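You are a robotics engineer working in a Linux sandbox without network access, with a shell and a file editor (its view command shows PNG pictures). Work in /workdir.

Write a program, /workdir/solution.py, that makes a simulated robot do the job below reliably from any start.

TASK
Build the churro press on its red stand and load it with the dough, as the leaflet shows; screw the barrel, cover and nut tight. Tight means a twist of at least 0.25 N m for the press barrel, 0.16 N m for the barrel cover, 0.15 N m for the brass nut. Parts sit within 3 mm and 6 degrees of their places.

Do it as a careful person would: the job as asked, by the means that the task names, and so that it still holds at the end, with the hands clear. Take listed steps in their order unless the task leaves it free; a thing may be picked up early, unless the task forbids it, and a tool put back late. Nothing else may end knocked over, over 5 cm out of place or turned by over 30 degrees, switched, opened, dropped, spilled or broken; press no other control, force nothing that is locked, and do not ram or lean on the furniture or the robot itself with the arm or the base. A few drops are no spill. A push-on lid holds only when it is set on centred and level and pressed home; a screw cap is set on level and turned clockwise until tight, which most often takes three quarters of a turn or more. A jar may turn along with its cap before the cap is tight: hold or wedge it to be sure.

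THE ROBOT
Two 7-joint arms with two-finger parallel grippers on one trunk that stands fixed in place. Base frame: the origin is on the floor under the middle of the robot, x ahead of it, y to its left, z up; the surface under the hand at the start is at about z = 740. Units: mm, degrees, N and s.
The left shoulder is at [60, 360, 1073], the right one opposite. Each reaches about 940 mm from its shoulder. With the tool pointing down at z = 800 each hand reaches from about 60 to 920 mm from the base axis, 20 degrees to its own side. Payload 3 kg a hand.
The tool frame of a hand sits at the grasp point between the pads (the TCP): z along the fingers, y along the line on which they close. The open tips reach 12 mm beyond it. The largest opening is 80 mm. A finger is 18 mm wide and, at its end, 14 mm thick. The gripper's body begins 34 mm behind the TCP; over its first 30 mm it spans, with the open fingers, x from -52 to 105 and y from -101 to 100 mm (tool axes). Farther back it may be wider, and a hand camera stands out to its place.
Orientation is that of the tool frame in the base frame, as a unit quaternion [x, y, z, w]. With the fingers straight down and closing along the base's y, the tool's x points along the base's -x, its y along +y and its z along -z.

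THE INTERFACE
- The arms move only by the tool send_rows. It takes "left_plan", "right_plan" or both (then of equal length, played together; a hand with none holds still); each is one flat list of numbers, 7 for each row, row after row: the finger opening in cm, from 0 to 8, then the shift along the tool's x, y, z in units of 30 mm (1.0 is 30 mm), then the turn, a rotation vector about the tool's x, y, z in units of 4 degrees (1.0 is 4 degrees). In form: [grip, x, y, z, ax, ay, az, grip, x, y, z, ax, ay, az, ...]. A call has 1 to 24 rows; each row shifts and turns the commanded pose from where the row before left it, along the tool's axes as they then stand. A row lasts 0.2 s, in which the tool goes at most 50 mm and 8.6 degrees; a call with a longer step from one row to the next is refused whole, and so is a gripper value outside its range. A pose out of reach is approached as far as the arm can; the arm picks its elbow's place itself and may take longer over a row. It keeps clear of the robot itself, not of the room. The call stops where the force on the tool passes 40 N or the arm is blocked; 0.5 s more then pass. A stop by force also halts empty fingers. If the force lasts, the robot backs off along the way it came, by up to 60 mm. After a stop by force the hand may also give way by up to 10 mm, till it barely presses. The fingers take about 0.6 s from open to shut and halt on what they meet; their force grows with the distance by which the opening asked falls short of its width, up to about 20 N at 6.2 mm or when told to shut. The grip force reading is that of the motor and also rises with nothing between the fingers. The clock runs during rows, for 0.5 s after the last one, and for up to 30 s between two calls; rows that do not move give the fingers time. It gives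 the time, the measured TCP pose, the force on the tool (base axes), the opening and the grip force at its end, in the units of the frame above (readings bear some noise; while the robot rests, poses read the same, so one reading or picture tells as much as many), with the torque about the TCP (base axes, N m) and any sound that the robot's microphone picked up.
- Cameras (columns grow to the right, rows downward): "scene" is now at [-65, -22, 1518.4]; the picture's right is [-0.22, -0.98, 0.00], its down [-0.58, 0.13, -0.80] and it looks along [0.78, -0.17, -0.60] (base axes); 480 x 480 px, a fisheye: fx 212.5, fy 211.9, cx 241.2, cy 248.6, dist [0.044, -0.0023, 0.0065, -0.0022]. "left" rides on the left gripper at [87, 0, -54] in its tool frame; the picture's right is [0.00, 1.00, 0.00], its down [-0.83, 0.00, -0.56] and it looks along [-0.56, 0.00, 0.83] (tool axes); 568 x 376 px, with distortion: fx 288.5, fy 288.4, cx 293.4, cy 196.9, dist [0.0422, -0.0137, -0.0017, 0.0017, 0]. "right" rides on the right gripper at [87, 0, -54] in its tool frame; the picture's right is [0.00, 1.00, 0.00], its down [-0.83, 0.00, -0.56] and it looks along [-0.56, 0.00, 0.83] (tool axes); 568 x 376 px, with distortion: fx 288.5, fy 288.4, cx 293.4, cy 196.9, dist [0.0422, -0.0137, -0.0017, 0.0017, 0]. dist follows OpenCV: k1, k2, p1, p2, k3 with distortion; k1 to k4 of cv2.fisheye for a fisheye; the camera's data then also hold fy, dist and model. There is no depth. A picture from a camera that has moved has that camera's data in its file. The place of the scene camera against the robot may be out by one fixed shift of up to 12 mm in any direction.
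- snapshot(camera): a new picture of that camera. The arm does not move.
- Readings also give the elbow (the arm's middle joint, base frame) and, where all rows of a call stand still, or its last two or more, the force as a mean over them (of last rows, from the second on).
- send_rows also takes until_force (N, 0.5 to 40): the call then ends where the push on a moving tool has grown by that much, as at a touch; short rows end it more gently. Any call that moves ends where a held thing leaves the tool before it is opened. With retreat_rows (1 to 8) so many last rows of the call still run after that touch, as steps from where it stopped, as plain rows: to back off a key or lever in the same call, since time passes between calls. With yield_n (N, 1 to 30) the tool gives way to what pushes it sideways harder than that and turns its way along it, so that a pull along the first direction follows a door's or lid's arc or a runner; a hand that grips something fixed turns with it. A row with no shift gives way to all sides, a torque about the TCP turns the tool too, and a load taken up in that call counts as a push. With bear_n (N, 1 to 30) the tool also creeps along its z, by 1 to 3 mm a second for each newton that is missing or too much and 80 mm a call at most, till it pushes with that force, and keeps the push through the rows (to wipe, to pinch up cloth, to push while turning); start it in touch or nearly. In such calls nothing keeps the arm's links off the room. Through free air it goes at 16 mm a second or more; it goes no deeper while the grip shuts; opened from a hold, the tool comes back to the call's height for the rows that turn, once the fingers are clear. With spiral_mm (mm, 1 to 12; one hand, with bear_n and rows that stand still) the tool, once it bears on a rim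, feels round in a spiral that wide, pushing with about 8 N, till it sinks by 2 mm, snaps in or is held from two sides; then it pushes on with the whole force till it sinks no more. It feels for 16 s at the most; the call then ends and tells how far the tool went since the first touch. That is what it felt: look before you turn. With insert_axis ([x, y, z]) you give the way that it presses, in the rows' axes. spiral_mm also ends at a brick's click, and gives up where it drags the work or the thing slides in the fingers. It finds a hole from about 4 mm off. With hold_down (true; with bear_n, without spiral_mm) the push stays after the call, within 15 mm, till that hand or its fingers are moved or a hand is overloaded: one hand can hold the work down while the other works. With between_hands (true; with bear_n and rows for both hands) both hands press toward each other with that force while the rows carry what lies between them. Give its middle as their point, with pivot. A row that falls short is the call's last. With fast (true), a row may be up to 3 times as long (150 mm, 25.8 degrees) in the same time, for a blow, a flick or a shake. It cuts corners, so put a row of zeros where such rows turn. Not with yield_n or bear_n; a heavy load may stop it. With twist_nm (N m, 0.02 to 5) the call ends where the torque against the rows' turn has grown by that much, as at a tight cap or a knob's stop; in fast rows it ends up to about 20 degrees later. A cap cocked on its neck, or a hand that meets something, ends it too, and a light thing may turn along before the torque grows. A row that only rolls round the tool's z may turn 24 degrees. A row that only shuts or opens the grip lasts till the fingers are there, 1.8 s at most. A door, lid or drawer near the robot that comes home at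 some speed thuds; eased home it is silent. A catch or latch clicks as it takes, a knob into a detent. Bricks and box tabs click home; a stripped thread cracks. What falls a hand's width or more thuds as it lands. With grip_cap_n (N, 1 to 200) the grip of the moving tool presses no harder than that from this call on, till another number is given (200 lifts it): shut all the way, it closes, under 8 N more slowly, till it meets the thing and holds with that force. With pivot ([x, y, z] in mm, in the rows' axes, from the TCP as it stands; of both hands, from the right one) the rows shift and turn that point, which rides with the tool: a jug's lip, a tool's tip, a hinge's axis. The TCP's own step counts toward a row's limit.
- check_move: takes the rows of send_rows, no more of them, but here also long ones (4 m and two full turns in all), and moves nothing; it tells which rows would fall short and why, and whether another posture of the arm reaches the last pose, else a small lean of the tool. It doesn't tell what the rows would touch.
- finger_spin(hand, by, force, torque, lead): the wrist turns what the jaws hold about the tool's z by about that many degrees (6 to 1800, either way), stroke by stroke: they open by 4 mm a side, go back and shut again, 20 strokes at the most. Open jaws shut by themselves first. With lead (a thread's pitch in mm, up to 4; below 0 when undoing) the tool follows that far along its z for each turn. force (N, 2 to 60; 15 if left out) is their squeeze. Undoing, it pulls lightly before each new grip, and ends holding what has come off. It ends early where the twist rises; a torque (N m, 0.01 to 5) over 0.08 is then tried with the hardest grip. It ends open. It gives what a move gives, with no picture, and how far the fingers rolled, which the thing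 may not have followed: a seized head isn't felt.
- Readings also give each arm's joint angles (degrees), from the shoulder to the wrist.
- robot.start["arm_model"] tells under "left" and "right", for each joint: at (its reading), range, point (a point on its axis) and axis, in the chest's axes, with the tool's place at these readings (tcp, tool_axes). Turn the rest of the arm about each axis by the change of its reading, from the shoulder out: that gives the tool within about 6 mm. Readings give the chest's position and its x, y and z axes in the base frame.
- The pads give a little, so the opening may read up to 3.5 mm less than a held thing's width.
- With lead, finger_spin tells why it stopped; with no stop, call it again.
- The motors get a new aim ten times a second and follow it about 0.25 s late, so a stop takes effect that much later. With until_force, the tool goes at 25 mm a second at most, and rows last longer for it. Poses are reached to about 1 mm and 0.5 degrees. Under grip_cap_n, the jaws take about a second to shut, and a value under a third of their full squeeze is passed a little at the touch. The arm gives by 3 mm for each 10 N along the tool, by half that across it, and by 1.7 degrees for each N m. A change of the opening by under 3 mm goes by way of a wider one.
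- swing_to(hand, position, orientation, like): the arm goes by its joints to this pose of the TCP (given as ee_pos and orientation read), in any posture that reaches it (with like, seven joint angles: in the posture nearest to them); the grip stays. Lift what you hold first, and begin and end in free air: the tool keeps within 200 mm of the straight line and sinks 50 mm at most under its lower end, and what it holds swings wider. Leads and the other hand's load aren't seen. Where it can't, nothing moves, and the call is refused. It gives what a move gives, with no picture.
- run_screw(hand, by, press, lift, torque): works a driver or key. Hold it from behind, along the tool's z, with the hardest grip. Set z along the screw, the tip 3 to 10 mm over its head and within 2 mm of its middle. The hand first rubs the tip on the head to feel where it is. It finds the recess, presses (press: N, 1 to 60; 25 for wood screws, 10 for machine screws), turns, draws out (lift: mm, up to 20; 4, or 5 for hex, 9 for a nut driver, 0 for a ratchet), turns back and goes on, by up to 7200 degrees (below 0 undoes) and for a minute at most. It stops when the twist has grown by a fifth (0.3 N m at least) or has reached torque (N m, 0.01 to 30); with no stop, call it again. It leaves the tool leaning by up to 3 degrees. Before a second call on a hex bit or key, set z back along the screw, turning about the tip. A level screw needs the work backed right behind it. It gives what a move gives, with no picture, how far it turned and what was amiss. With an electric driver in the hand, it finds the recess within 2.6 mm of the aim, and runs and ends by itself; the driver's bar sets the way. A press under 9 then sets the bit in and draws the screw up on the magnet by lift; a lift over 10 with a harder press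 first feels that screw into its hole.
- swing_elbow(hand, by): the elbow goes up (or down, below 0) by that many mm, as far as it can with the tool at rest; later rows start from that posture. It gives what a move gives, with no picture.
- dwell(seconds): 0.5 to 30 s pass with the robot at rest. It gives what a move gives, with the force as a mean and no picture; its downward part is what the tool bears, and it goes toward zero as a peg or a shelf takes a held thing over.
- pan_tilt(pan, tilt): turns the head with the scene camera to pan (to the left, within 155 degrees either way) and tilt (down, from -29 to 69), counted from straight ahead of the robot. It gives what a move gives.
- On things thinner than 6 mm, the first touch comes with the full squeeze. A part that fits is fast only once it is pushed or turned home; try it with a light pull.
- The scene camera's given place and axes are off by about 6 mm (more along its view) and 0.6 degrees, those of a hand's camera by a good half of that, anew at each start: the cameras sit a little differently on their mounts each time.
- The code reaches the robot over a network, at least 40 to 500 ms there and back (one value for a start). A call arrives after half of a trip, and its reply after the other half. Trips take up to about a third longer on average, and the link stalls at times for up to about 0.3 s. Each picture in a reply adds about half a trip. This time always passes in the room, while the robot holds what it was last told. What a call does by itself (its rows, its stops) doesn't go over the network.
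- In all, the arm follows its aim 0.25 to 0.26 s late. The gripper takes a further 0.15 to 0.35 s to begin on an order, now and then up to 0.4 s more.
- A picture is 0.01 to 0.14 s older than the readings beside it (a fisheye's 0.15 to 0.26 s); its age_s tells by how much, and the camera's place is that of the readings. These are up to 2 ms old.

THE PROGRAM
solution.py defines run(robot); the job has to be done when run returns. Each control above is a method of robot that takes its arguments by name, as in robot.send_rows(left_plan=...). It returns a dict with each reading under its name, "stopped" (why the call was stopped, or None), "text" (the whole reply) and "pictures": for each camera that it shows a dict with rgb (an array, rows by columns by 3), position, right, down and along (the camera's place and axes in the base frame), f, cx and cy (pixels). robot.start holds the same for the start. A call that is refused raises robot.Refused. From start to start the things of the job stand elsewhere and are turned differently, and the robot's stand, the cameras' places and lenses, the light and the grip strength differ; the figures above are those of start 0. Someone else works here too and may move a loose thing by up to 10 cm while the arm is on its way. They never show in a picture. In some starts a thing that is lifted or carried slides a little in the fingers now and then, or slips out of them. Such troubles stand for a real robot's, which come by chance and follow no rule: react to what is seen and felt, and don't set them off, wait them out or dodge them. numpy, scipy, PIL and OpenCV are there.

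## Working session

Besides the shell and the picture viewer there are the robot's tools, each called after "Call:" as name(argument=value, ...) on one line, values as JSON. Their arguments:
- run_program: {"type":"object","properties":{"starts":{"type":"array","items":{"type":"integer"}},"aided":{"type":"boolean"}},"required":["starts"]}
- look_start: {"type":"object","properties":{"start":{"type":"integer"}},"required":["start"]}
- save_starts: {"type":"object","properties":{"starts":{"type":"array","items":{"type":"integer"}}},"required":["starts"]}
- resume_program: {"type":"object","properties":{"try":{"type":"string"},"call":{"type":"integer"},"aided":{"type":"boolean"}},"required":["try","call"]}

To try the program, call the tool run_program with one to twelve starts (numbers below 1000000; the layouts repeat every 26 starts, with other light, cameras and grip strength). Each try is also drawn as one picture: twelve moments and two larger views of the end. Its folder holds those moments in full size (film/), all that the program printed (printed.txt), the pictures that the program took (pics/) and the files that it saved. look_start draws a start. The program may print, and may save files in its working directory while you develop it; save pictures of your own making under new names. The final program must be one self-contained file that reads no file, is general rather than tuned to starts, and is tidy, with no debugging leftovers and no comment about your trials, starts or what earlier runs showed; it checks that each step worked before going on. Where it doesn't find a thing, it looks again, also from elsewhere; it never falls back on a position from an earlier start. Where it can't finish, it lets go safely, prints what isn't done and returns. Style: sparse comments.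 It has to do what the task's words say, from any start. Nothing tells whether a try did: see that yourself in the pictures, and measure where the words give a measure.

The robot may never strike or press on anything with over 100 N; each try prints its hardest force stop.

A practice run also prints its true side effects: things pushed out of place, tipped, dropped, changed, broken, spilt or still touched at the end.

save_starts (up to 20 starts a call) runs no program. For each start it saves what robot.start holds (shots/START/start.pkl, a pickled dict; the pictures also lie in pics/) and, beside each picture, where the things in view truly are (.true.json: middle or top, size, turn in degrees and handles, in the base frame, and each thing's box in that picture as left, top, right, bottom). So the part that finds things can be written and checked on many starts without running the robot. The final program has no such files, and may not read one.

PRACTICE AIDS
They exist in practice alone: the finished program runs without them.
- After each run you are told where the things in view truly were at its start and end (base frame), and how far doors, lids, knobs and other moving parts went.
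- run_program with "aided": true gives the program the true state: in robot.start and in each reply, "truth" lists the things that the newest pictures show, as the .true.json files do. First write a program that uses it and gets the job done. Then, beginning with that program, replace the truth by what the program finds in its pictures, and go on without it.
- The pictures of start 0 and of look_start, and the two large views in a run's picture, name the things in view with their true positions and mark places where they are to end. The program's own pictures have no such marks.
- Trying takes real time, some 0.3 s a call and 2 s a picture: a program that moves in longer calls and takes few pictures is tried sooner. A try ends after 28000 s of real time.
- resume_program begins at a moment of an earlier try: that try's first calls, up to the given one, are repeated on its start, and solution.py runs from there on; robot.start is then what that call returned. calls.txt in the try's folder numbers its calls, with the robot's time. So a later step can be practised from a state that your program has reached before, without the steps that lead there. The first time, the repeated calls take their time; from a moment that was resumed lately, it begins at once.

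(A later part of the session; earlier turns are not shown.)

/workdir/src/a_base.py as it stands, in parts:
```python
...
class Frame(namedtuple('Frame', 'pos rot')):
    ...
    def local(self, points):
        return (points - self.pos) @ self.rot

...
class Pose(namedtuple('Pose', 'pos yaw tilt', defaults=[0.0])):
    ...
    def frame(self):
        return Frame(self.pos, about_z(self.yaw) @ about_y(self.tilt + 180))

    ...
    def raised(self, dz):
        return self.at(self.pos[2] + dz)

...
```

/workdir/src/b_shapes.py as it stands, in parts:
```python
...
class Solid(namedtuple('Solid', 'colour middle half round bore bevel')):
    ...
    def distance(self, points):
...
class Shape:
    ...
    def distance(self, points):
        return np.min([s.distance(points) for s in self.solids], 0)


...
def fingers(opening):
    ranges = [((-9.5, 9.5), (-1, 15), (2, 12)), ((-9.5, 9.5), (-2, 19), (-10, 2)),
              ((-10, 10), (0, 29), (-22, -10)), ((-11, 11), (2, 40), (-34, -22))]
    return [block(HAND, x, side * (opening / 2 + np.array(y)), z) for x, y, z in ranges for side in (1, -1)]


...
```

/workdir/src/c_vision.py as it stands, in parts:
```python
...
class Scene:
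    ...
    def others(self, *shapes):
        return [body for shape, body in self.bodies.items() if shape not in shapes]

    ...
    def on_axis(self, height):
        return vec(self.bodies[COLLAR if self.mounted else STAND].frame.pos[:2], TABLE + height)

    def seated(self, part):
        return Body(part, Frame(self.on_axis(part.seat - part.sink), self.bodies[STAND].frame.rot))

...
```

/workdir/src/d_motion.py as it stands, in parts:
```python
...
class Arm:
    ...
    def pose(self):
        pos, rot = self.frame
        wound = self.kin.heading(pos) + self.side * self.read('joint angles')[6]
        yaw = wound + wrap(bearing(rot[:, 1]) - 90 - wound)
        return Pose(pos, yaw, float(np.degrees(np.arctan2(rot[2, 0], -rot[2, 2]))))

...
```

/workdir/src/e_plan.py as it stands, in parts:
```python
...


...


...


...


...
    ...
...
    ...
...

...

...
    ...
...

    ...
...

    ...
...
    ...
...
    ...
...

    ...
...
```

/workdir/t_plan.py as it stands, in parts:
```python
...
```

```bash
        readings = [self.link('dwell', seconds=0.5)[f'{self.name}_wrist_torque'][2] for _ in range(2)]
        return abs(np.mean([*readings, self.read('wrist_torque')[2]]))
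'''
open(p,'w').write(s)
p='src/a_base.py'; s=open(p).read()
s=s.replace("""    def towards(self""","""    def near(self, other, shift, angle):
        return norm(self.pos - other.pos) < shift and np.hypot(self.yaw - other.yaw, self.tilt - other.tilt) < angle

    def towards(self""")
s=s.replace("from functools import cached_property\n","from functools import cache, cached_property\nfrom itertools import product\n")
open(p,'w').write(s)
EOF
cat > src/e_plan.py <<'EOF'


# ---------------------------------------------------------------- planning

Move = namedtuple('Move', 'cost arm pose hover opening end', defaults=[None])
PALM_POINTS = Shape('palm', PALM).rims[0]


def reach_below(tilt):
    """How far the lowest corner of a finger lies under the grasp point."""
    return 12 * np.cos(np.radians(tilt)) + 9.5 * abs(np.sin(np.radians(tilt)))


def gripped(body, pose):
    """The body in the tool's frame once the pads have centred it."""
    body = body.moved(pose.frame.inverse())
    axis = body.frame.rot[:, 2]
    pos, rot = Frame(np.zeros(3), turn(np.degrees(np.cross(axis, unit(axis * [1, 0, 1]))))).then(body.frame)
    return Body(body.shape, Frame(pos * [1, 0, 1], rot))


def usual_load(part, tilt):
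    pose = Pose(UP * (part.tips + reach_below(tilt)), 0.0, tilt)
    return gripped(Body(part, Frame(np.zeros(3), np.eye(3))), pose)


def upright(load, spot, yaw):
    """The tool pose in which the load stands upright on the spot."""
    axis = load.frame.rot[:, 2]
    pose = Pose(np.zeros(3), float(yaw), float(np.degrees(np.arctan2(axis[0], -axis[2]))))
    return pose._replace(pos=spot - pose.frame.rot @ load.frame.pos)


def windings(arm, spot, yaw, step):
    """The yaws that many degrees apart which the wrist might reach over the spot, clockwise."""
    first = yaw + step * np.floor((arm.kin.heading(spot) + 205 - yaw) / step)
    return np.arange(first, arm.kin.heading(spot) - 205, -step)


def cheapest(moves):
    return min((move for move in moves if move and np.isfinite(move.cost)), key=lambda move: move.cost, default=None)


class Space:
    """The points that an arm has to keep clear of."""

    def __init__(self, arm, clouds):
        self.kin = arm.kin
        self.points = np.vstack(clouds)
        self.tall = cKDTree(self.points[self.points[:, 2] > TABLE + 60])

    def crowding(self, pose, opening, margin=0.0, load=None):
        """A cost that grows as the hand nears things, infinite within the margin."""
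        frame = pose.frame
        if frame.points(PALM_POINTS)[:, 2].min() < TABLE + 4 + margin:
            return np.inf
        local = frame.local(self.points)
        if load:
            near = local[norm(local - load.middle) < load.shape.size + margin]
            if load.moved(frame).cloud[:, 2].min() < TABLE + margin or load.distance(near).min(initial=99) < margin:
                return np.inf
        local = local[(np.abs(local - [30, 0, -130]) < [110, 130, 170]).all(1)]
        gaps = np.array([solid.distance(local).min(initial=99) - allowance
                         for solids, allowance in ((fingers(opening), 0.3), (PALM, 4)) for solid in solids])
        return np.inf if gaps.min() < margin else 0.3 * (np.maximum(0, 1 - gaps / 12) ** 2).sum()

    def postures(self, poses):
        """The joint angles for the poses and what they cost, infinite where the arm cannot take them."""
        joints, reached = self.kin.solve(poses)
        gaps = self.tall.query(self.kin.limbs(joints), distance_upper_bound=150)[0].min(1) - LINK_RADIUS
        return joints, np.where(reached & (gaps > 8), self.kin.strain(joints) + ramp(-gaps, -45, -8), np.inf)

    def efforts(self, poses, hovers):
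        return self.postures(poses + hovers)[1].reshape(2, -1).max(0)

    def descent(self, pose, hover, opening):
        return max(self.crowding(pose.towards(hover, t), opening) for t in (0, 0.3, 0.65, 1))

    def passable(self, start, goal, opening, margin, load):
        count = 2 + int(max(norm(goal.pos - start.pos) / 22, np.hypot(goal.yaw - start.yaw, goal.tilt - start.tilt) / 10))
        poses = [start.towards(goal, t) for t in np.linspace(0, 1, count)]
        if margin and any(self.crowding(pose, opening, margin, load) == np.inf for pose in poses):
            return False
        joints, costs = self.postures(poses)
        return np.isfinite(costs[1:]).all() and np.abs(np.diff(joints, axis=0)).max() < 45


class Planner:
    def __init__(self, scene, arms):
        self.scene, self.arms = scene, arms
        self.chance = np.random.default_rng(0)
        self.whims = {}
        self.variety = 0.0

    def partner(self, arm):
        return self.arms[arm is self.arms[0]]

    def space(self, arm, bodies, extra=()):
        other = self.partner(arm)
        return Space(arm, [body.cloud for body in bodies]
                     + [BACK_SHELF.cloud, other.cloud if other.busy else other.rest_cloud, *extra])

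    def vary(self, amount):
        """Makes later choices differ from the ones that failed."""
        self.variety, self.whims = amount, {}

    def preference(self, arm, pose):
        key = arm.name, round(pose.yaw / 30), round(pose.tilt / 10)
        whim = self.whims.setdefault(key, self.chance.random())
        return self.variety * whim + abs(pose.yaw - arm.aim.yaw) / 2000 - 0.15 * pose.near(arm.aim.at(pose.pos[2]), 12, 5)

    def route(self, arm, goal):
        """Waypoints that rise, cross over and come down to the goal."""
        start, load = arm.aim, arm.load
        space = self.space(arm, self.scene.others(load and load.shape))
        opening = max(arm.jaws, arm.read('opening'))
        ups, downs = ([pose] + [pose.raised(rise) for rise in (25, 60, 110, 170, 240, 320) if pose.pos[2] + rise < 1170]
                      for pose in (start, goal))
        middle, shoulder = start.towards(goal, 0.5), arm.kin.shoulder
        vias = [Pose(vec(shoulder[:2] + reach * unit(middle.pos[:2] - shoulder[:2]), height), middle.yaw)
                for reach in (450, 600) for height in (950, 1090, 1170)]
        nodes = ups + downs + vias
        first, last, via = np.split(np.arange(len(nodes)), [len(ups), len(ups) + len(downs)])

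        def length(path):
            return norm(np.diff([start.pos, *(nodes[i].pos for i in path), goal.pos], axis=0)).sum() + 100 * len(path)

        @cache
        def passable(a, b, margin):
            return a == b or space.passable(nodes[a], nodes[b], opening, margin, load)

        paths = sorted([*product(first, last), *product(first, via, last)], key=length)
        for margin, path in product((20, 8), paths):
            if (passable(0, path[0], 0) and passable(path[-1], len(ups), 0)
                    and all(passable(a, b, margin) for a, b in zip(path, path[1:]))):
                return [nodes[i] for i in path if i not in (0, len(ups))] + [goal]
        raise Trouble(f'the {arm.name} hand finds no clear way')

    def grips(self, arm, body):
        """The ways to take hold of a body, each with a cost and the body as the hand would treat it."""
        part = body.shape
        if body.frame.lean < 45:
            yaws = windings(arm, body.middle, body.frame.yaw if part.period else 0, 180 if part is HANDLE else 15)
            for tilt, shift, yaw in product((0, 12, -12, 24, -24, 45), (0, 32, -32) if part is HANDLE else (0,), yaws):
                spot = body.frame.points(vec(shift, 0, part.tips)) + UP * reach_below(tilt)
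                yield abs(tilt) / 25 + abs(shift) / 30, Pose(spot, yaw, tilt), body
        else:
            flipped = Body(part, body.frame.then(Frame(UP * part.height, about_y(180))))
            for lying in [body, flipped] if part is DOUGH else [body]:
                for yaw in windings(arm, body.middle, bearing(lying.frame.rot[:, 2]), 180):
                    side = np.sign(about_z(yaw)[:, 0] @ lying.frame.rot[:, 2])
                    for tilt, depth in product((25, 40, 50), (0.2, 0.45)):
                        spot = lying.frame.points(UP * part.height * (1 - depth))
                        spot[2] = max(spot[2], TABLE + 1.5 + reach_below(tilt))
                        yield depth + 0.3 * (tilt < 30), Pose(spot, yaw, float(side * tilt)), lying

    def grasp(self, part, destination=None, obstacles=None):
        """The best way to pick the part up so that it can go on to the destination, or None."""
        body = self.scene.bodies[part]
        obstacles = self.scene.others(part) if obstacles is None else obstacles
        if any(overlaps(body.moved(Frame(UP * rise, np.eye(3))), [other], 1.5, 1) for rise in (8, 20)
               for other in obstacles if other.shape in self.scene.loose and other.middle[2] > body.middle[2]):
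            return None
        options, onward, best = [], {}, None
        top = body.cloud[:, 2].max()
        for arm in self.arms:
            space = self.space(arm, obstacles)
            costs, poses, bodies = zip(*self.grips(arm, body))
            hovers = [pose.at(max(top + 12 + reach_below(pose.tilt), pose.pos[2] + 35)) for pose in poses]
            costs = space.efforts(list(poses), hovers) + costs + [self.preference(arm, pose) for pose in poses]
            options += [(Move(cost, arm, pose, hover, None), space, held)
                        for cost, pose, hover, held in zip(costs, poses, hovers, bodies) if np.isfinite(cost)]
        for move, space, held in sorted(options, key=lambda option: option[0].cost):
            if best and move.cost > best[0].cost:
                break
            load = gripped(held, move.pose)
            if min(solid.distance(load.cloud).min() for solid in PALM) < 1:
                continue
            move = cheapest(move._replace(opening=opening, cost=move.cost + extra + space.descent(move.pose, move.hover, opening))
                            for opening, extra in ((min(80, part.width + 24), 0), (part.width + 11, 0.4)))
            if move and destination:
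                kept = load.frame.rot if part is COLLAR else load.frame.rot[:, 2]
                key = move.arm.name, *np.round(vec(load.frame.pos, 10 * kept.ravel()))
                if key not in onward:
                    onward[key] = destination(move.arm, load)
                move = onward[key] and move._replace(cost=move.cost + onward[key].cost + 0.2)
            if move and (not best or move.cost < best[0].cost):
                best = move, held
        return best and best[0]._replace(end=best[1])

    def lowerings(self, arm, load, spot, yaws, height, space):
        """For each yaw, the move that brings the load down on the spot from that height and lets it go."""
        poses = [upright(load, spot, yaw) for yaw in yaws]
        hovers = [pose.raised(height - spot[2]) for pose in poses]
        opening = load.shape.width + 13
        return [Move(cost + (space.descent(pose, hover, opening) if np.isfinite(cost) else 0), arm, pose, hover, opening)
                for cost, pose, hover in zip(space.efforts(poses, hovers), poses, hovers)]

    def preferred(self, moves):
        return cheapest(move._replace(cost=move.cost + self.preference(move.arm, move.pose)) for move in moves)

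    def sweep(self, arm, load, spot, height, space, least):
        """The longest clockwise turn of the load on the spot, as a move to its start with the yaw of its end."""
        moves = self.lowerings(arm, load, spot, windings(arm, spot, 0, 10), height, space)
        costs = np.array([move.cost for move in moves])
        runs = ndimage.find_objects(ndimage.label(costs < costs.min() + 0.6)[0])
        run = max((moves[cells] for cells, in runs), key=len, default=[])
        if 10 * (len(run) - 1) < least:
            return None
        return run[0]._replace(cost=costs.min() + 8 / len(run), end=run[-1].pose.yaw)

    def seat(self, arm, load):
        """The best way to bring the load to its seat on the press, or None."""
        part, scene = load.shape, self.scene
        spot, height = scene.on_axis(part.seat), scene.top + 20
        space = self.space(arm, scene.others(part))
        tilt = upright(load, spot, 0).tilt
        if abs(tilt) > (65 if part in (COVER, DOUGH) else 30) or part is HANDLE and abs(load.frame.pos[0]) > 20:
            return None
        if part.thread or part is HANDLE:
            return self.sweep(arm, load, spot, height, space, 100 if part is HANDLE else 50)
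        yaws = windings(arm, spot, 0, 20)
        if part is COLLAR:
            yaw = scene.bodies[STAND].frame.yaw - load.moved(upright(load, spot, 0).frame).frame.yaw
            yaws = windings(arm, spot, yaw, 180)
        return self.preferred(self.lowerings(arm, load, spot, yaws, height, space))

    def free_spots(self, part):
        """Roomy places on the table that both arms reach."""
        spots = np.array([(x, y, TABLE) for x in range(370, 730, 20) for y in range(-300, 301, 20)], float)
        room = np.full(len(spots), 75.0)
        for body in self.scene.others(part):
            tall = body.shape is STAND or body.cloud[:, 2].max() > TABLE + 40
            room = np.minimum(room, body.distance(spots + 5 * UP) - part.radius - 60 * tall)
        reaches = np.array([norm(spots[:, :2] - arm.kin.shoulder[:2]) for arm in self.arms])
        worth = room - np.maximum(0, reaches.max(0) - 680) / 2 - np.maximum(0, 450 - reaches.min(0)) / 2
        worth -= norm(spots - self.scene.on_axis(0)) / 50
        chosen = []
        for spot in spots[np.argsort(-worth)[:60]]:
            if all(norm(spot - other) > 70 for other in chosen):
                chosen.append(spot)
        return chosen[:3]

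    def spot(self, arm, load):
        """The best way to stand the load on a free place of the table, or None."""
        space = self.space(arm, self.scene.others(load.shape))
        for rank, spot in enumerate(self.free_spots(load.shape)):
            move = self.preferred(self.lowerings(arm, load, spot, windings(arm, spot, 0, 30), TABLE + 35, space))
            if move:
                return move._replace(cost=move.cost + rank)
        return None

    def screwing(self, part, arms=None, extra=(), least=50):
        """The best way to grip a mounted part and turn it on, or None."""
        spot = self.scene.seated(part).frame.pos
        moves = []
        for arm in arms or [arm for arm in self.arms if not arm.busy]:
            space = self.space(arm, self.scene.others(part), extra)
            for tilt in (45, 55) if part is COVER else (0, 15, -15):
                move = self.sweep(arm, usual_load(part, tilt), spot, self.scene.top + 15 - part.tips, space, least)
                moves.append(move and move._replace(cost=move.cost + abs(tilt) / 30))
        return cheapest(moves)

    def steadying(self, yaws):
        """The best way for one hand to hold an end of the handle, lying at one of the yaws,
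        that leaves the other hand room to turn the nut."""
        centre = self.scene.on_axis(HANDLE.seat + HANDLE.height / 2)
        options = []
        for arm in self.arms:
            space = self.space(arm, self.scene.others(HANDLE))
            poses = [Pose(centre + np.sign(tilt) * about_z(wound) @ [50, 0, 0], wound, tilt) for yaw in yaws
                     for wound in windings(arm, centre, yaw, 180) for tilt in (60.0, 75.0, 90.0, -60.0, -75.0, -90.0)]
            hovers = [pose.raised(50) for pose in poses]
            joints = arm.kin.solve(poses)[0]
            costs = space.efforts(poses, hovers) + [self.preference(arm, pose) for pose in poses]
            options += [(Move(cost + space.descent(pose, hover, 48), arm, pose, hover, 48.0), posture)
                        for cost, pose, hover, posture in zip(costs, poses, hovers, joints) if np.isfinite(cost)]
        moves = []
        for move, posture in sorted(options, key=lambda option: option[0].cost)[:24]:
            cloud = move.arm.kin.cloud(posture, move.pose.frame, HANDLE.width)
            other = self.partner(move.arm)
            space = self.space(other, self.scene.others(NUT), [cloud])
            turning = self.sweep(other, usual_load(NUT, 0), self.scene.seated(NUT).frame.pos, self.scene.top + 10, space, 30)
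            moves.append(turning and move._replace(cost=move.cost + turning.cost))
        return cheapest(moves)

    def blocker(self, part):
        """A loose neighbour that has to go before the part can be picked up, or None."""
        scene, body = self.scene, self.scene.bodies[part]
        near = sorted(neighbours(body, [scene.bodies[other] for other in scene.loose], 110),
                      key=lambda other: other.distance(body.cloud).min())
        movable = [other.shape for other in near if self.grasp(other.shape, self.spot)]
        freeing = [shape for shape in movable if self.grasp(part, self.spot, scene.others(part, shape))]
        return (freeing + movable + [None])[0]

    def shut_in(self, part):
        """Whether the growing press will keep the hands from the part by the time that it is needed."""
        fixed = self.scene.others(*STEPS) + [self.scene.seated(earlier) for earlier in STEPS[:STEPS.index(part)]]
        return not self.grasp(part, None, fixed)
EOF
sed -i 's/^from scipy.spatial.transform import Rotation/from scipy.spatial import cKDTree\nfrom scipy.spatial.transform import Rotation/' src/a_base.py
cat > src/f_task.py <<'EOF'


# ---------------------------------------------------------------- the job

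VIEWPOINTS = [[(430, 440, 1120, 0, 15), (430, 130, 1120, 0, 15), (660, 90, 1080, 25, 0), (680, 470, 1080, -35, 0)],
              [(380, 300, 1080, 50, 10), (520, 60, 1090, -50, 20), (700, 200, 1080, -90, 10), (640, 520, 1060, 40, 15)],
              [(330, 420, 1000, -60, 20), (380, 60, 1080, 70, 25), (700, 60, 1080, 80, 25), (740, 400, 1040, 0, 20)]]


class Job:
    def __init__(self, robot):
        self.link = Link(robot)
        self.arms = [Arm(self.link, name) for name in ('left', 'right')]
        self.cameras = {arm.name: Camera() for arm in self.arms}
        self.scene = Scene()
        self.plan = Planner(self.scene, self.arms)
        self.done = []

    # Getting about and looking

    def park(self, arm):
        if not arm.aim.near(arm.rest, 10, 5):
            arm.move(*self.plan.route(arm, arm.rest))

    def travel(self, arm, goal):
        other = self.plan.partner(arm)
        if not other.busy:
            self.park(other)
        if arm.aim.near(goal, 10, 8):
            arm.move(goal)
        else:
            arm.move(*self.plan.route(arm, goal), speed=30 if arm.load else 42)

    def photograph(self, arm):
        arm.pause(2)
        picture = self.link('snapshot', camera=arm.name)['pictures'][arm.name]
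        if arm.load:
            self.scene.bodies[arm.load.shape] = arm.load.moved(arm.frame)
        return View(self.cameras[arm.name], picture, arm.frame, float(arm.read('opening')))

    def photographs(self, arm, poses):
        """Pictures from those of the poses that the arm can get to."""
        views = []
        for pose in poses:
            try:
                self.travel(arm, pose)
            except Trouble:
                continue
            views.append(self.photograph(arm))
        return views

    def survey(self):
        """Looks over the table, from new places each time, until everything is found."""
        views = []
        for viewpoints in VIEWPOINTS:
            for arm in self.arms:
                arm.jaws = 80.0
                views += self.photographs(arm, [Pose(vec(x, arm.side * y, z), arm.side * yaw, tilt)
                                                for x, y, z, yaw, tilt in viewpoints])
            self.scene.find_all(views)
            if not set(self.scene.missing) - {BOARD}:
                return views
        raise Trouble('not found: ' + ', '.join(shape.name for shape in self.scene.missing))

    def get_bearings(self):
        views = self.survey()
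        self.scene.calibrate(views)
        above = self.scene.on_axis(170)
        for arm in reversed(self.arms):
            heading = arm.kin.heading(above)
            views += self.photographs(arm, [Pose(above, heading + arm.side * yaw) for yaw in (-110, -20, 70)])
        self.scene.calibrate(views)

    def look(self, arm, wanted):
        """Updates the scene from where the hand is; `wanted` is a loose part or the stand."""
        scene, view = self.scene, self.photograph(arm)
        held = arm.load and arm.load.shape
        if held:
            scene.bodies[held] = scene.in_hand(held, view, arm.aim.yaw)
            arm.load = scene.bodies[held].moved(arm.frame.inverse())
        if wanted is STAND and not scene.track_press(view):
            raise Trouble('the stand is not where it was')
        if wanted in scene.loose and not scene.track(wanted, view):
            del scene.bodies[wanted]
            raise Trouble(f'the {wanted.name} is not where it was')
        scene.notice_changes(view, wanted, held)

    def approach(self, choose, wanted):
        """Hovers over the chosen place until a look from there no longer changes the choice."""
        last = None
        for _ in range(6):
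            move = choose()
            if not move:
                raise Trouble('no hand can get there')
            if last and move.arm is last.arm and move.hover.near(last.hover, 7, 8):
                return move
            if not move.arm.load:
                move.arm.jaws = move.opening
            self.travel(move.arm, move.hover)
            self.look(move.arm, wanted)
            last = move
        raise Trouble('things keep moving')

    # Picking up and setting down

    def close_on(self, move, part):
        arm = move.arm
        arm.jaws = move.opening
        arm.settle(move.hover)
        if arm.feel(move.pose, force=7) and arm.aim.pos[2] > move.pose.pos[2] + 2:
            raise Trouble(f'the fingers met something on the way to the {part.name}')
        arm.settle(move.pose)
        self.shut(arm, part)

    def shut(self, arm, part):
        width = arm.set_jaws(0)
        if not -4.5 < width - part.width < 4:
            raise Trouble(f'the fingers closed on {width:.0f} mm instead of on the {part.name}')

    def take(self, part, destination):
        move = self.approach(lambda: self.plan.grasp(part, destination), part)
        arm = move.arm
        self.close_on(move, part)
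        arm.load = gripped(move.end, arm.pose)
        arm.move(move.pose.raised(12), speed=8)
        arm.move(move.hover, speed=20)
        return arm

    def let_go(self, arm, opening, height):
        if arm.load:
            self.scene.bodies[arm.load.shape] = arm.load.moved(arm.frame)
        arm.load, arm.busy = None, False
        arm.set_jaws(opening)
        if arm.aim.pos[2] < height:
            arm.move(arm.aim.raised(8), speed=8)
            arm.move(arm.aim.at(max(height, arm.aim.pos[2])), speed=25)

    def put_down(self, arm):
        part = arm.load.shape
        move = self.approach(lambda: self.plan.spot(arm, arm.load), None)
        arm.move(move.hover, move.pose.raised(6), speed=15)
        if not arm.feel(move.pose.raised(-4), force=4, speed=2) and arm.load.moved(arm.frame).cloud[:, 2].min() > TABLE:
            raise Trouble(f'the {part.name} did not reach the table')
        self.let_go(arm, move.opening, TABLE + part.height + 30)
        body = self.scene.bodies[part]
        self.scene.bodies[part] = resting(part, about_z(body.frame.yaw), body.middle)

    def set_aside(self, part):
        self.put_down(self.take(part, self.plan.spot))

    def make_room(self):
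        for part in self.scene.loose:
            if self.plan.shut_in(part):
                self.free(part)
                self.set_aside(part)

    def free(self, part):
        for _ in range(3):
            if self.plan.grasp(part, self.plan.spot):
                return
            blocker = self.plan.blocker(part)
            if blocker:
                self.set_aside(blocker)
        raise Trouble(f'no hand can get at the {part.name}')

    # Mounting

    def lower(self, move):
        """Lowers the load onto its seat, feeling for the way in, and tells whether it got there."""
        arm, goal = move.arm, move.pose
        part = arm.load.shape

        def short():
            return arm.pose.pos[2] - goal.pos[2] > 1.8

        def straighten():
            arm.pause(2)
            arm.sync()

        down = [float(v) for v in -goal.frame.rot[2]]
        arm.settle(move.hover)
        arm.settle(move.hover.raised(-15))
        if part is DOUGH:
            arm.feel(goal, force=4)
        elif not arm.feel(goal.raised(3), force=5) or arm.aim.pos[2] < goal.pos[2] + 5:
            arm.feel(goal.raised(-3.5), force=4, speed=1.5)
        if short() and not (part is HANDLE and arm.pose.pos[2] - goal.pos[2] < 16):
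            arm.pause(4, bear_n=6, spiral_mm=3.5, insert_axis=down)
            straighten()
        if short() and part is HANDLE and arm.pose.pos[2] - goal.pos[2] < 16:
            arm.send(arm.line([arm.aim._replace(yaw=goal.yaw - 100)], spin=1.4), bear_n=4, insert_axis=down)
            straighten()
        if short():
            arm.feel(arm.aim.at(goal.pos[2] - 2), force=5, speed=2.5)
        return not short()

    def insert(self, arm):
        part = arm.load.shape
        for _ in range(3):
            move = self.approach(lambda: self.plan.seat(arm, arm.load), STAND)
            if self.lower(move):
                break
            arm.move(arm.aim.at(move.hover.pos[2]), speed=12)
        else:
            raise Trouble(f'the {part.name} does not go into its place')
        if part.thread:
            arm.load = None
            self.scene.bodies[part] = self.scene.seated(part)
            self.scene.mounted.append(part)
            self.stroke(arm, part, move.end, push=1.0)
            arm.set_jaws(move.opening)
        else:
            self.let_go(arm, move.opening, max(self.scene.top, TABLE + part.seat + part.height) + 50)
            self.check(arm, part)

    def check(self, arm, part):
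        view = self.photograph(arm)
        self.scene.bodies[part] = self.scene.seated(part)
        self.scene.track_press(view)
        if part is DOUGH:
            self.scene.mounted.append(part)
        elif not self.scene.confirm(part, view):
            raise Trouble(f'the {part.name} does not show in its place')

    def mount(self, part):
        for _ in range(3):
            if self.plan.grasp(part, self.plan.seat):
                break
            self.free(part)
            if not self.plan.grasp(part, self.plan.seat):
                self.set_aside(part)
        self.insert(self.take(part, self.plan.seat))

    # Screwing

    def stroke(self, arm, part, end, push=0.0, spin=7.5):
        """Turns the gripped part clockwise to that yaw, or until it is tight, and tells whether it is."""
        pitch, wanted = part.thread
        goal = arm.aim._replace(yaw=end).raised(-push - pitch * (arm.aim.yaw - end) / 360)
        if push:
            arm.move(arm.aim.raised(-push))
        for _ in range(8):
            if not arm.send(arm.line([goal], spin=spin), twist_nm=0.85 * wanted):
                break
            for nudges in range(14):
                twist = arm.twist()
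                if twist >= wanted:
                    return True
                if twist < 0.13 and nudges > 1 or arm.aim.yaw < end:
                    break
                arm.send([arm.aim._replace(yaw=arm.aim.yaw - 0.7)])
            if arm.aim.yaw < end + 3:
                break
        return False

    def grip_to_turn(self, part, least=50):
        """Grips a mounted part at the start of a stroke and returns the move."""
        move = self.plan.screwing(part, least=least)
        if not move:
            raise Trouble(f'no hand can turn the {part.name}')
        arm = move.arm
        move = move._replace(pose=move.pose.raised(part.thread.pitch * (move.pose.yaw - move.end) / 360))
        if not self.regrip(move, part):
            self.clear_press()
            arm.jaws = move.opening
            self.travel(arm, move.hover)
            self.look(arm, STAND)
            axis = self.scene.on_axis(0)[:2]
            move = move._replace(pose=move.pose._replace(pos=vec(axis, move.pose.pos[2])),
                                 hover=move.hover._replace(pos=vec(axis, move.hover.pos[2])))
            self.close_on(move, part)
        return move

    def regrip(self, move, part):
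        """Winds the open hand back round the part and grips it again, if the hand is there already."""
        arm = move.arm
        if not arm.aim._replace(yaw=move.pose.yaw).near(move.pose, 9, 3):
            return False
        arm.set_jaws(move.opening)
        arm.pause()
        arm.sync()
        arm.move(move.pose._replace(yaw=arm.aim.yaw))
        arm.settle(move.pose)
        self.shut(arm, part)
        return True

    def clear_press(self):
        for arm in self.arms:
            if not arm.busy and norm(arm.aim.pos[:2] - self.scene.on_axis(0)[:2]) < 70:
                self.let_go(arm, max(arm.jaws, arm.read('opening') + 13), self.scene.top + 40)

    def screw(self, part, most, spin=7.5, least=50):
        """Turns a mounted part by at most that many degrees and tells whether it got tight."""
        move, turned = self.grip_to_turn(part, least), 0
        while not self.stroke(move.arm, part, move.end, spin=spin):
            turned += move.pose.yaw - move.end
            if turned >= most:
                return move.arm, False
            self.regrip(move, part)
        return move.arm, True

    def tighten(self, part):
        arm, tight = self.screw(part, 360 * (part.sink / part.thread.pitch + 2))
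        self.clear_press()
        if not tight:
            raise Trouble(f'the {part.name} does not get tight')
        self.check(arm, part)

    def turn_handle(self, yaw, within):
        """Turns the handle to that yaw by the nut, which takes it along once it has run down."""
        for _ in range(12):
            move = self.grip_to_turn(NUT)
            for _ in range(2):
                self.scene.bodies[HANDLE] = self.scene.handle_on_press(self.photograph(move.arm))
                behind = (self.scene.bodies[HANDLE].frame.yaw - yaw + 2 * within) % 180 - 2 * within
                if abs(behind) < within:
                    self.clear_press()
                    return
                self.stroke(move.arm, NUT, max(move.end, move.arm.aim.yaw - behind))
        raise Trouble('the handle does not turn into place')

    def tighten_nut(self):
        """The plunger turns freely, so one hand holds the handle while the other tightens the nut."""
        self.screw(NUT, 360 * NUT.sink / NUT.thread.pitch)
        move = self.plan.steadying(range(0, 180, 15))
        if not move:
            raise Trouble('no hand can hold the handle')
        self.turn_handle(move.pose.yaw, 5)
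        move = self.plan.steadying([self.scene.bodies[HANDLE].frame.yaw])
        if not move:
            raise Trouble('no hand can hold the handle as it lies')
        helper = move.arm
        helper.jaws = move.opening
        self.travel(helper, move.hover)
        self.close_on(move, HANDLE)
        helper.busy = True
        arm, tight = self.screw(NUT, 720, spin=2.0, least=20)
        self.clear_press()
        self.park(arm)
        self.let_go(helper, move.opening, move.hover.pos[2])
        if not tight:
            raise Trouble('the brass nut does not get tight')

    # Keeping going

    def recover(self):
        """Frees the hands and looks for whatever has gone missing."""
        for arm in self.arms:
            arm.sync()
            if arm.load and arm.read('opening') < max(3, arm.load.shape.width - 12):
                self.scene.bodies.pop(arm.load.shape, None)
                arm.load = None
            if arm.load:
                self.put_down(arm)
            else:
                self.let_go(arm, min(80, max(arm.jaws, arm.read('opening') + 13)), arm.aim.pos[2] + 40)
        if set(self.scene.missing) - {BOARD}:
            self.survey()

    def persist(self, what, action, attempts=6):
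        for attempt in range(attempts):
            try:
                if attempt:
                    self.recover()
                self.plan.vary(0.5 * attempt)
                return action()
            except Trouble as trouble:
                print(f'{what}: {trouble}')
        raise Trouble(f'gave up on this step: {what}')

    def step(self, part):
        if part not in self.scene.mounted:
            if part in (COLLAR, BARREL):
                self.make_room()
            self.mount(part)
        if part is NUT:
            self.tighten_nut()
        elif part.thread:
            self.tighten(part)

    def work(self):
        self.persist('finding the parts', self.get_bearings, 2)
        for part in STEPS:
            self.persist(part.name, lambda: self.step(part))
            self.done.append(part.name)
        self.persist('lining up the handle', lambda: self.turn_handle(self.scene.bodies[STAND].frame.yaw, 2))

    def withdraw(self):
        for action in (self.recover_hands, *(lambda arm=arm: self.park(arm) for arm in self.arms)):
            try:
                action()
            except Trouble as trouble:
                print(f'withdrawing: {trouble}')

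    def recover_hands(self):
        for arm in self.arms:
            if arm.load:
                self.put_down(arm)
            arm.busy = False
        self.clear_press()


def run(robot):
    job = Job(robot)
    try:
        job.work()
        print('The press is built, loaded and screwed tight.')
    except Trouble as trouble:
        print(f'{trouble}. Not done:', ', '.join(part.name for part in STEPS if part.name not in job.done))
    job.withdraw()
EOF
cat > build.sh <<'EOF'
#!/bin/sh
cd /workdir; cat src/[a-f]_*.py > solution.py
[ "$1" = final ] || cat devhooks.py >> solution.py
python -c "import ast;ast.parse(open('/workdir/solution.py').read())"; wc -l solution.py
EOF
chmod +x build.sh
cat > t_plan.py <<'EOF'
import json,glob,pickle,sys,time
exec(compile(''.join(open(f).read() for f in sorted(glob.glob('/workdir/src/[a-f]_*.py'))),'SRC','exec'))
np.set_printoptions(precision=1, suppress=True, linewidth=200)
SH=dict(stand=STAND,collar=COLLAR,nozzle=NOZZLE,ring=RING,barrel=BARREL,roll=DOUGH,plunger=PLUNGER,cover=COVER,handle=HANDLE,nut=NUT,board=BOARD)
def tbody(t):
    n=t['name'].split()[-1]; c=np.array(t['centre'],float)
    if n=='leaflet': R=about_z(t['yaw']+90); return Body(LEAFLET,Frame(vec(c[:2]-R[:2,0]*96,740),R@about_y(27)))
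    sh=SH[n]; R=about_z(t['yaw'])@about_y(t['tilt'] if t['tilt']>3 else 0)
    pos=c-R[:,2]*{STAND:64,NUT:19}.get(sh,sh.height)/2
    for z in (740,752):
        if abs(pos[2]-z)<1 and t['tilt']<2: pos[2]=z
    return Body(sh,Frame(pos,R))
class Rb:
    Refused=KeyError
def layout(n):
    r=Rb(); r.start=pickle.load(open(f'/workdir/shots/{n}/start.pkl','rb')); T={}
    for c in ('scene','left','right'):
        for t in json.load(open(f'/workdir/shots/{n}/pics/000_{c}.true.json'))['things']: T[t['name']]=t
    for d in glob.glob('/workdir/runs/0[12][90]_start*'):
        if d.split('/')[-1][:3] in ('019','020') and int(d.split('start')[-1])%26==n:
            for l in json.load(open(d+'/log.json')):
                for t in l['truth']: T.setdefault(t['name'],t)
    job=Job(r); job.scene.bodies={b.shape:b for b in map(tbody,T.values())}
    for a in job.arms: a.aim=a.rest
    return job
def simulate(job,verbose=False):
    sc,pl=job.scene,job.plan; out=''
    def go(arm,goal):
        o=pl.partner(arm)
        if not o.aim.near(o.rest,1,1) and not o.busy: pl.route(o,o.rest); o.aim=o.rest
        r=pl.route(arm,goal); arm.aim=goal; return len(r)
    def carry(part,dest):
        m=pl.grasp(part,dest); a=m.arm; a.jaws=m.opening; go(a,m.hover); a.load=gripped(m.end,m.pose); a.jaws=0
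        a.read=lambda k,a=a:np.array(part.width) if k=='opening' else Arm.read(a,k)
        d=dest(a,a.load); go(a,d.hover); sc.bodies[part]=a.load.moved(d.pose.frame); a.load=None; a.aim=d.hover.raised(10); return m,d
    def aside(part):
        nonlocal out
        for k in range(3):
            if pl.grasp(part,pl.spot): break
            b=pl.blocker(part)
            if not b: raise Trouble('stuck '+part.name)
            carry(b,pl.spot); out+=' [blocker %s]'%b.name.split()[-1]
            if pl.grasp(part,pl.seat): return
        m,d=carry(part,pl.spot); out+=' [aside %s %s%d]'%(part.name.split()[-1],m.arm.name[0],m.pose.tilt)
    for p in sc.loose:
        if pl.shut_in(p): out+=' shut-in'; aside(p)
    for p in STEPS:
        if p not in sc.bodies: sc.bodies[p]=sc.seated(p); sc.mounted.append(p); out+=' (no %s)'%p.name; continue
        for k in range(3):
            if pl.grasp(p,pl.seat): break
            aside(p)
        else: raise Trouble(out+' cannot mount '+p.name)
        m,d=carry(p,pl.seat); sc.bodies[p]=sc.seated(p); sc.mounted.append(p)
        out+=' %s:%s%s%s'%(p.name.split()[-1][:3],m.arm.name[0],'/t%d'%m.pose.tilt if m.pose.tilt else '','(%.1f)'%m.cost if m.cost>2.5 else '')
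        if p.thread:
            s=pl.screwing(p); out+='~%s%d'%(s.arm.name[0],s.pose.yaw-s.end) if s else '~NONE'
    h=pl.steadying(range(0,180,15)); out+=' help %s'%(h and '%s %d t%d c%.1f'%(h.arm.name[0],h.pose.yaw-h.arm.kin.heading(h.pose.pos),h.pose.tilt,h.cost))
    if h: go(h.arm,h.hover)
    return out
if __name__=='__main__':
    for n in map(int,sys.argv[1:]):
        t0=time.time()
        try: out=simulate(layout(n))
        except Trouble as e: out='TROUBLE %s'%e
        print(n,out,'%.0fs'%(time.time()-t0),flush=True)
EOF
export OMP_NUM_THREADS=1 OPENBLAS_NUM_THREADS=1; python t_plan.py 0 1
```

```text
Traceback (most recent call last):
  File "/workdir/t_plan.py", line 63, in <module>
    try: out=simulate(layout(n))
                      ~~~~~~^^^
  File "/workdir/t_plan.py", line 23, in layout
    job=Job(r); job.scene.bodies={b.shape:b for b in map(tbody,T.values())}
                                                     ~~~^^^^^^^^^^^^^^^^^^
  File "/workdir/t_plan.py", line 8, in tbody
    sh=SH[n]; R=about_z(t['yaw'])@about_y(t['tilt'] if t['tilt']>3 else 0)
       ~~^^^
KeyError: 'jar'
```

```bash
cd /workdir && sed -i "s/for b in map(tbody,T.values())}/for b in map(tbody,[t for t in T.values() if t['name'].split()[-1] in [*SH,'leaflet']])}/" t_plan.py && export OMP_NUM_THREADS=1 OPENBLAS_NUM_THREADS=1; python t_plan.py 0 1 2
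```

```text
0 TROUBLE  col:r/t12 noz:r rin:r bar:l/t-24(2.5)~r280 dou:r plu:r [aside cover r12] [aside cover r12] [aside cover r12] cannot mount barrel cover 47s
1 TROUBLE  shut-in [aside handle l-24] col:r noz:r rin:l bar:r~r290 dou:l plu:r [aside cover r12] [aside cover r12] [aside cover r12] cannot mount barrel cover 56s
2 TROUBLE  col:l noz:l rin:l/t-12 bar:r~l280 dou:l plu:l/t-12 [aside cover r0] [aside cover r0] [aside cover r0] cannot mount barrel cover 58s
```

```bash
cd /workdir && export OMP_NUM_THREADS=1 OPENBLAS_NUM_THREADS=1; cat > t_dbg.py <<'EOF'
from t_plan import *
job=layout(0); sc,pl=job.scene,job.plan
import cProfile,pstats
pr=cProfile.Profile(); pr.enable(); m=pl.grasp(COLLAR,pl.seat); pr.disable(); print(m[:4]); pstats.Stats(pr).sort_stats('tottime').print_stats(8)
a=job.arms[1]; sp=pl.space(a,sc.others(COLLAR))
for t in (0,12):
    l=usual_load(COLLAR,t); b=sc.bodies[COLLAR]; pose=upright(l,b.frame.pos,84); print(t,sp.crowding(pose,70),pl.seat(a,gripped(b,pose))[0])
for p in STEPS[:6]: sc.bodies[p]=sc.seated(p); sc.mounted.append(p)
sp=pl.space(a,sc.others(COVER))
for t in (45,55):
    l=usual_load(COVER,t); pose=upright(l,sc.on_axis(COVER.seat),100); print(pose,[round(s.distance(pose.frame.local(sp.points)).min(),1) for s in fingers(73)+PALM])
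    print([round(s.distance(l.cloud).min(),1) for s in PALM])
    print(np.array([m.cost for m in pl.lowerings(a,l,sc.on_axis(COVER.seat),windings(a,pose.pos,0,10),sc.top+20,sp)]))
EOF
python t_dbg.py 2>&1 | cut -c1-220
```

```text
(np.float64(0.7686474682660418), <t_plan.Arm object at 0x7fe9fc84f9d0>, Pose(pos=array([ 586. , -191. ,  767.2]), yaw=np.float64(24.0), tilt=12), Pose(pos=array([ 586. , -191. ,  802.2]), yaw=np.float64(24.0), tilt=12))
         1151240 function calls (1151170 primitive calls) in 5.554 seconds

   Ordered by: internal time
   List reduced from 226 to 8 due to restriction <8>

   ncalls  tottime  percall  cumtime  percall filename:lineno(function)
    57917    0.785    0.000    0.785    0.000 {method 'reduce' of 'numpy.ufunc' objects}
      800    0.497    0.001    2.429    0.003 SRC:1004(crowding)
     2263    0.480    0.000    0.908    0.000 SRC:789(forward)
      800    0.315    0.000    0.315    0.000 SRC:62(local)
    11668    0.280    0.000    0.857    0.000 SRC:118(distance)
       73    0.271    0.004    2.585    0.035 SRC:803(solve)
     2190    0.241    0.000    0.860    0.000 SRC:40(rotvec)
    15914    0.232    0.000    0.232    0.000 SRC:36(turn)


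0 0.004804099973114614 0.018656297507656044
12 0.014047687525564932 0.07503893647383345
Pose(pos=array([ 740. , -176. ,  940.2]), yaw=100.0, tilt=44.99999999999999) [np.float64(8.8), np.float64(8.4), np.float64(15.1), np.float64(14.8), np.float64(23.8), np.float64(24.0), np.float64(33.1), np.float64(33.2), 
[np.float64(13.7), np.float64(31.6), np.float64(24.9), np.float64(71.9), np.float64(88.9), np.float64(84.6)]
[inf inf inf inf inf inf inf inf inf inf inf inf inf inf inf inf inf inf inf inf inf inf inf inf inf inf inf inf inf inf inf inf inf inf inf inf inf inf inf inf inf]
Pose(pos=array([ 740. , -176. ,  939.7]), yaw=100.0, tilt=54.99999999999998) [np.float64(9.2), np.float64(9.0), np.float64(13.5), np.float64(13.8), np.float64(21.0), np.float64(21.3), np.float64(29.2), np.float64(29.3), 
[np.float64(9.8), np.float64(27.8), np.float64(23.3), np.float64(66.2), np.float64(90.5), np.float64(80.8)]
[inf inf inf inf inf inf 1.8 1.4 1.2 1.2 1.1 1.1 1.1 1.1 inf inf inf inf inf inf inf inf inf inf inf inf inf inf 1.1 1.1 1.1 1.1 1.1 1.2 1.7 inf inf inf inf inf inf]
```

```bash
cd /workdir && export OMP_NUM_THREADS=1 OPENBLAS_NUM_THREADS=1; cat > t_dbg.py <<'EOF'
from t_plan import *
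job=layout(0); sc,pl=job.scene,job.plan
a=job.arms[1]; sp=pl.space(a,sc.others(COLLAR))
G=[g for g in pl.grips(a,sc.bodies[COLLAR]) if g[1].tilt==0]; P=[g[1] for g in G]
print(sp.efforts(P,[p.raised(35) for p in P])); print(np.array([sp.descent(p,p.raised(35),71) for p in P])); print(np.array([(pl.seat(a,gripped(sc.bodies[COLLAR],p)) or [9])[0] for p in P]))
print([pl.preference(a,p) for p in P][:4],G[0][0])
for p in STEPS[:6]: sc.bodies[p]=sc.seated(p); sc.mounted.append(p)
sp=pl.space(a,sc.others(COVER))
for t in (45,):
    l=usual_load(COVER,t); pose=upright(l,sc.on_axis(COVER.seat),100)
    for dz in (0,30,60,90): print(np.array([s.distance(pose.raised(dz).frame.local(sp.points)).min() for s in fingers(73)+PALM]))
EOF
python t_dbg.py 2>&1 | cut -c1-220
```

```text
[1.7 0.9 0.6 0.6 0.6 0.6 0.6 0.6 0.6 0.6 0.6 0.6 0.6 0.6 0.6 0.6 0.6 0.6 0.6 0.7 1.2 inf inf inf inf inf inf inf]
[0.  0.  0.  0.  0.  0.  0.  0.1 0.1 0.  0.  0.  0.  0.  0.  0.  0.  0.  0.  0.1 0.1 0.  0.  0.  0.  0.  0.  0. ]
[0.  0.  0.7 0.7 0.7 0.  0.  0.  0.  0.  0.  0.1 0.  0.  0.7 0.7 0.7 0.  0.  0.  0.  0.  0.  0.1 0.  0.  0.7 0.7]
[np.float64(0.1095), np.float64(0.102), np.float64(0.0945), np.float64(0.087)] 0.0
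[ 8.8  8.4 15.1 14.8 23.8 24.  33.1 33.2  5.2  9.9 37.8 15.2 21.2 50.2]
[30.5 30.5 29.5 29.5 31.5 31.5 35.2 35.3  6.7 18.4 47.4 36.4 45.9 71.4]
[30.6 30.6 30.3 30.3 33.6 33.6 37.7 37.6 21.6 39.6 49.4 61.2 74.5 92.6]
[ 32.7  32.7  33.3  33.1  39.3  39.2  47.8  47.7  42.8  60.8  55.8  89.3 103.9 113.8]
```

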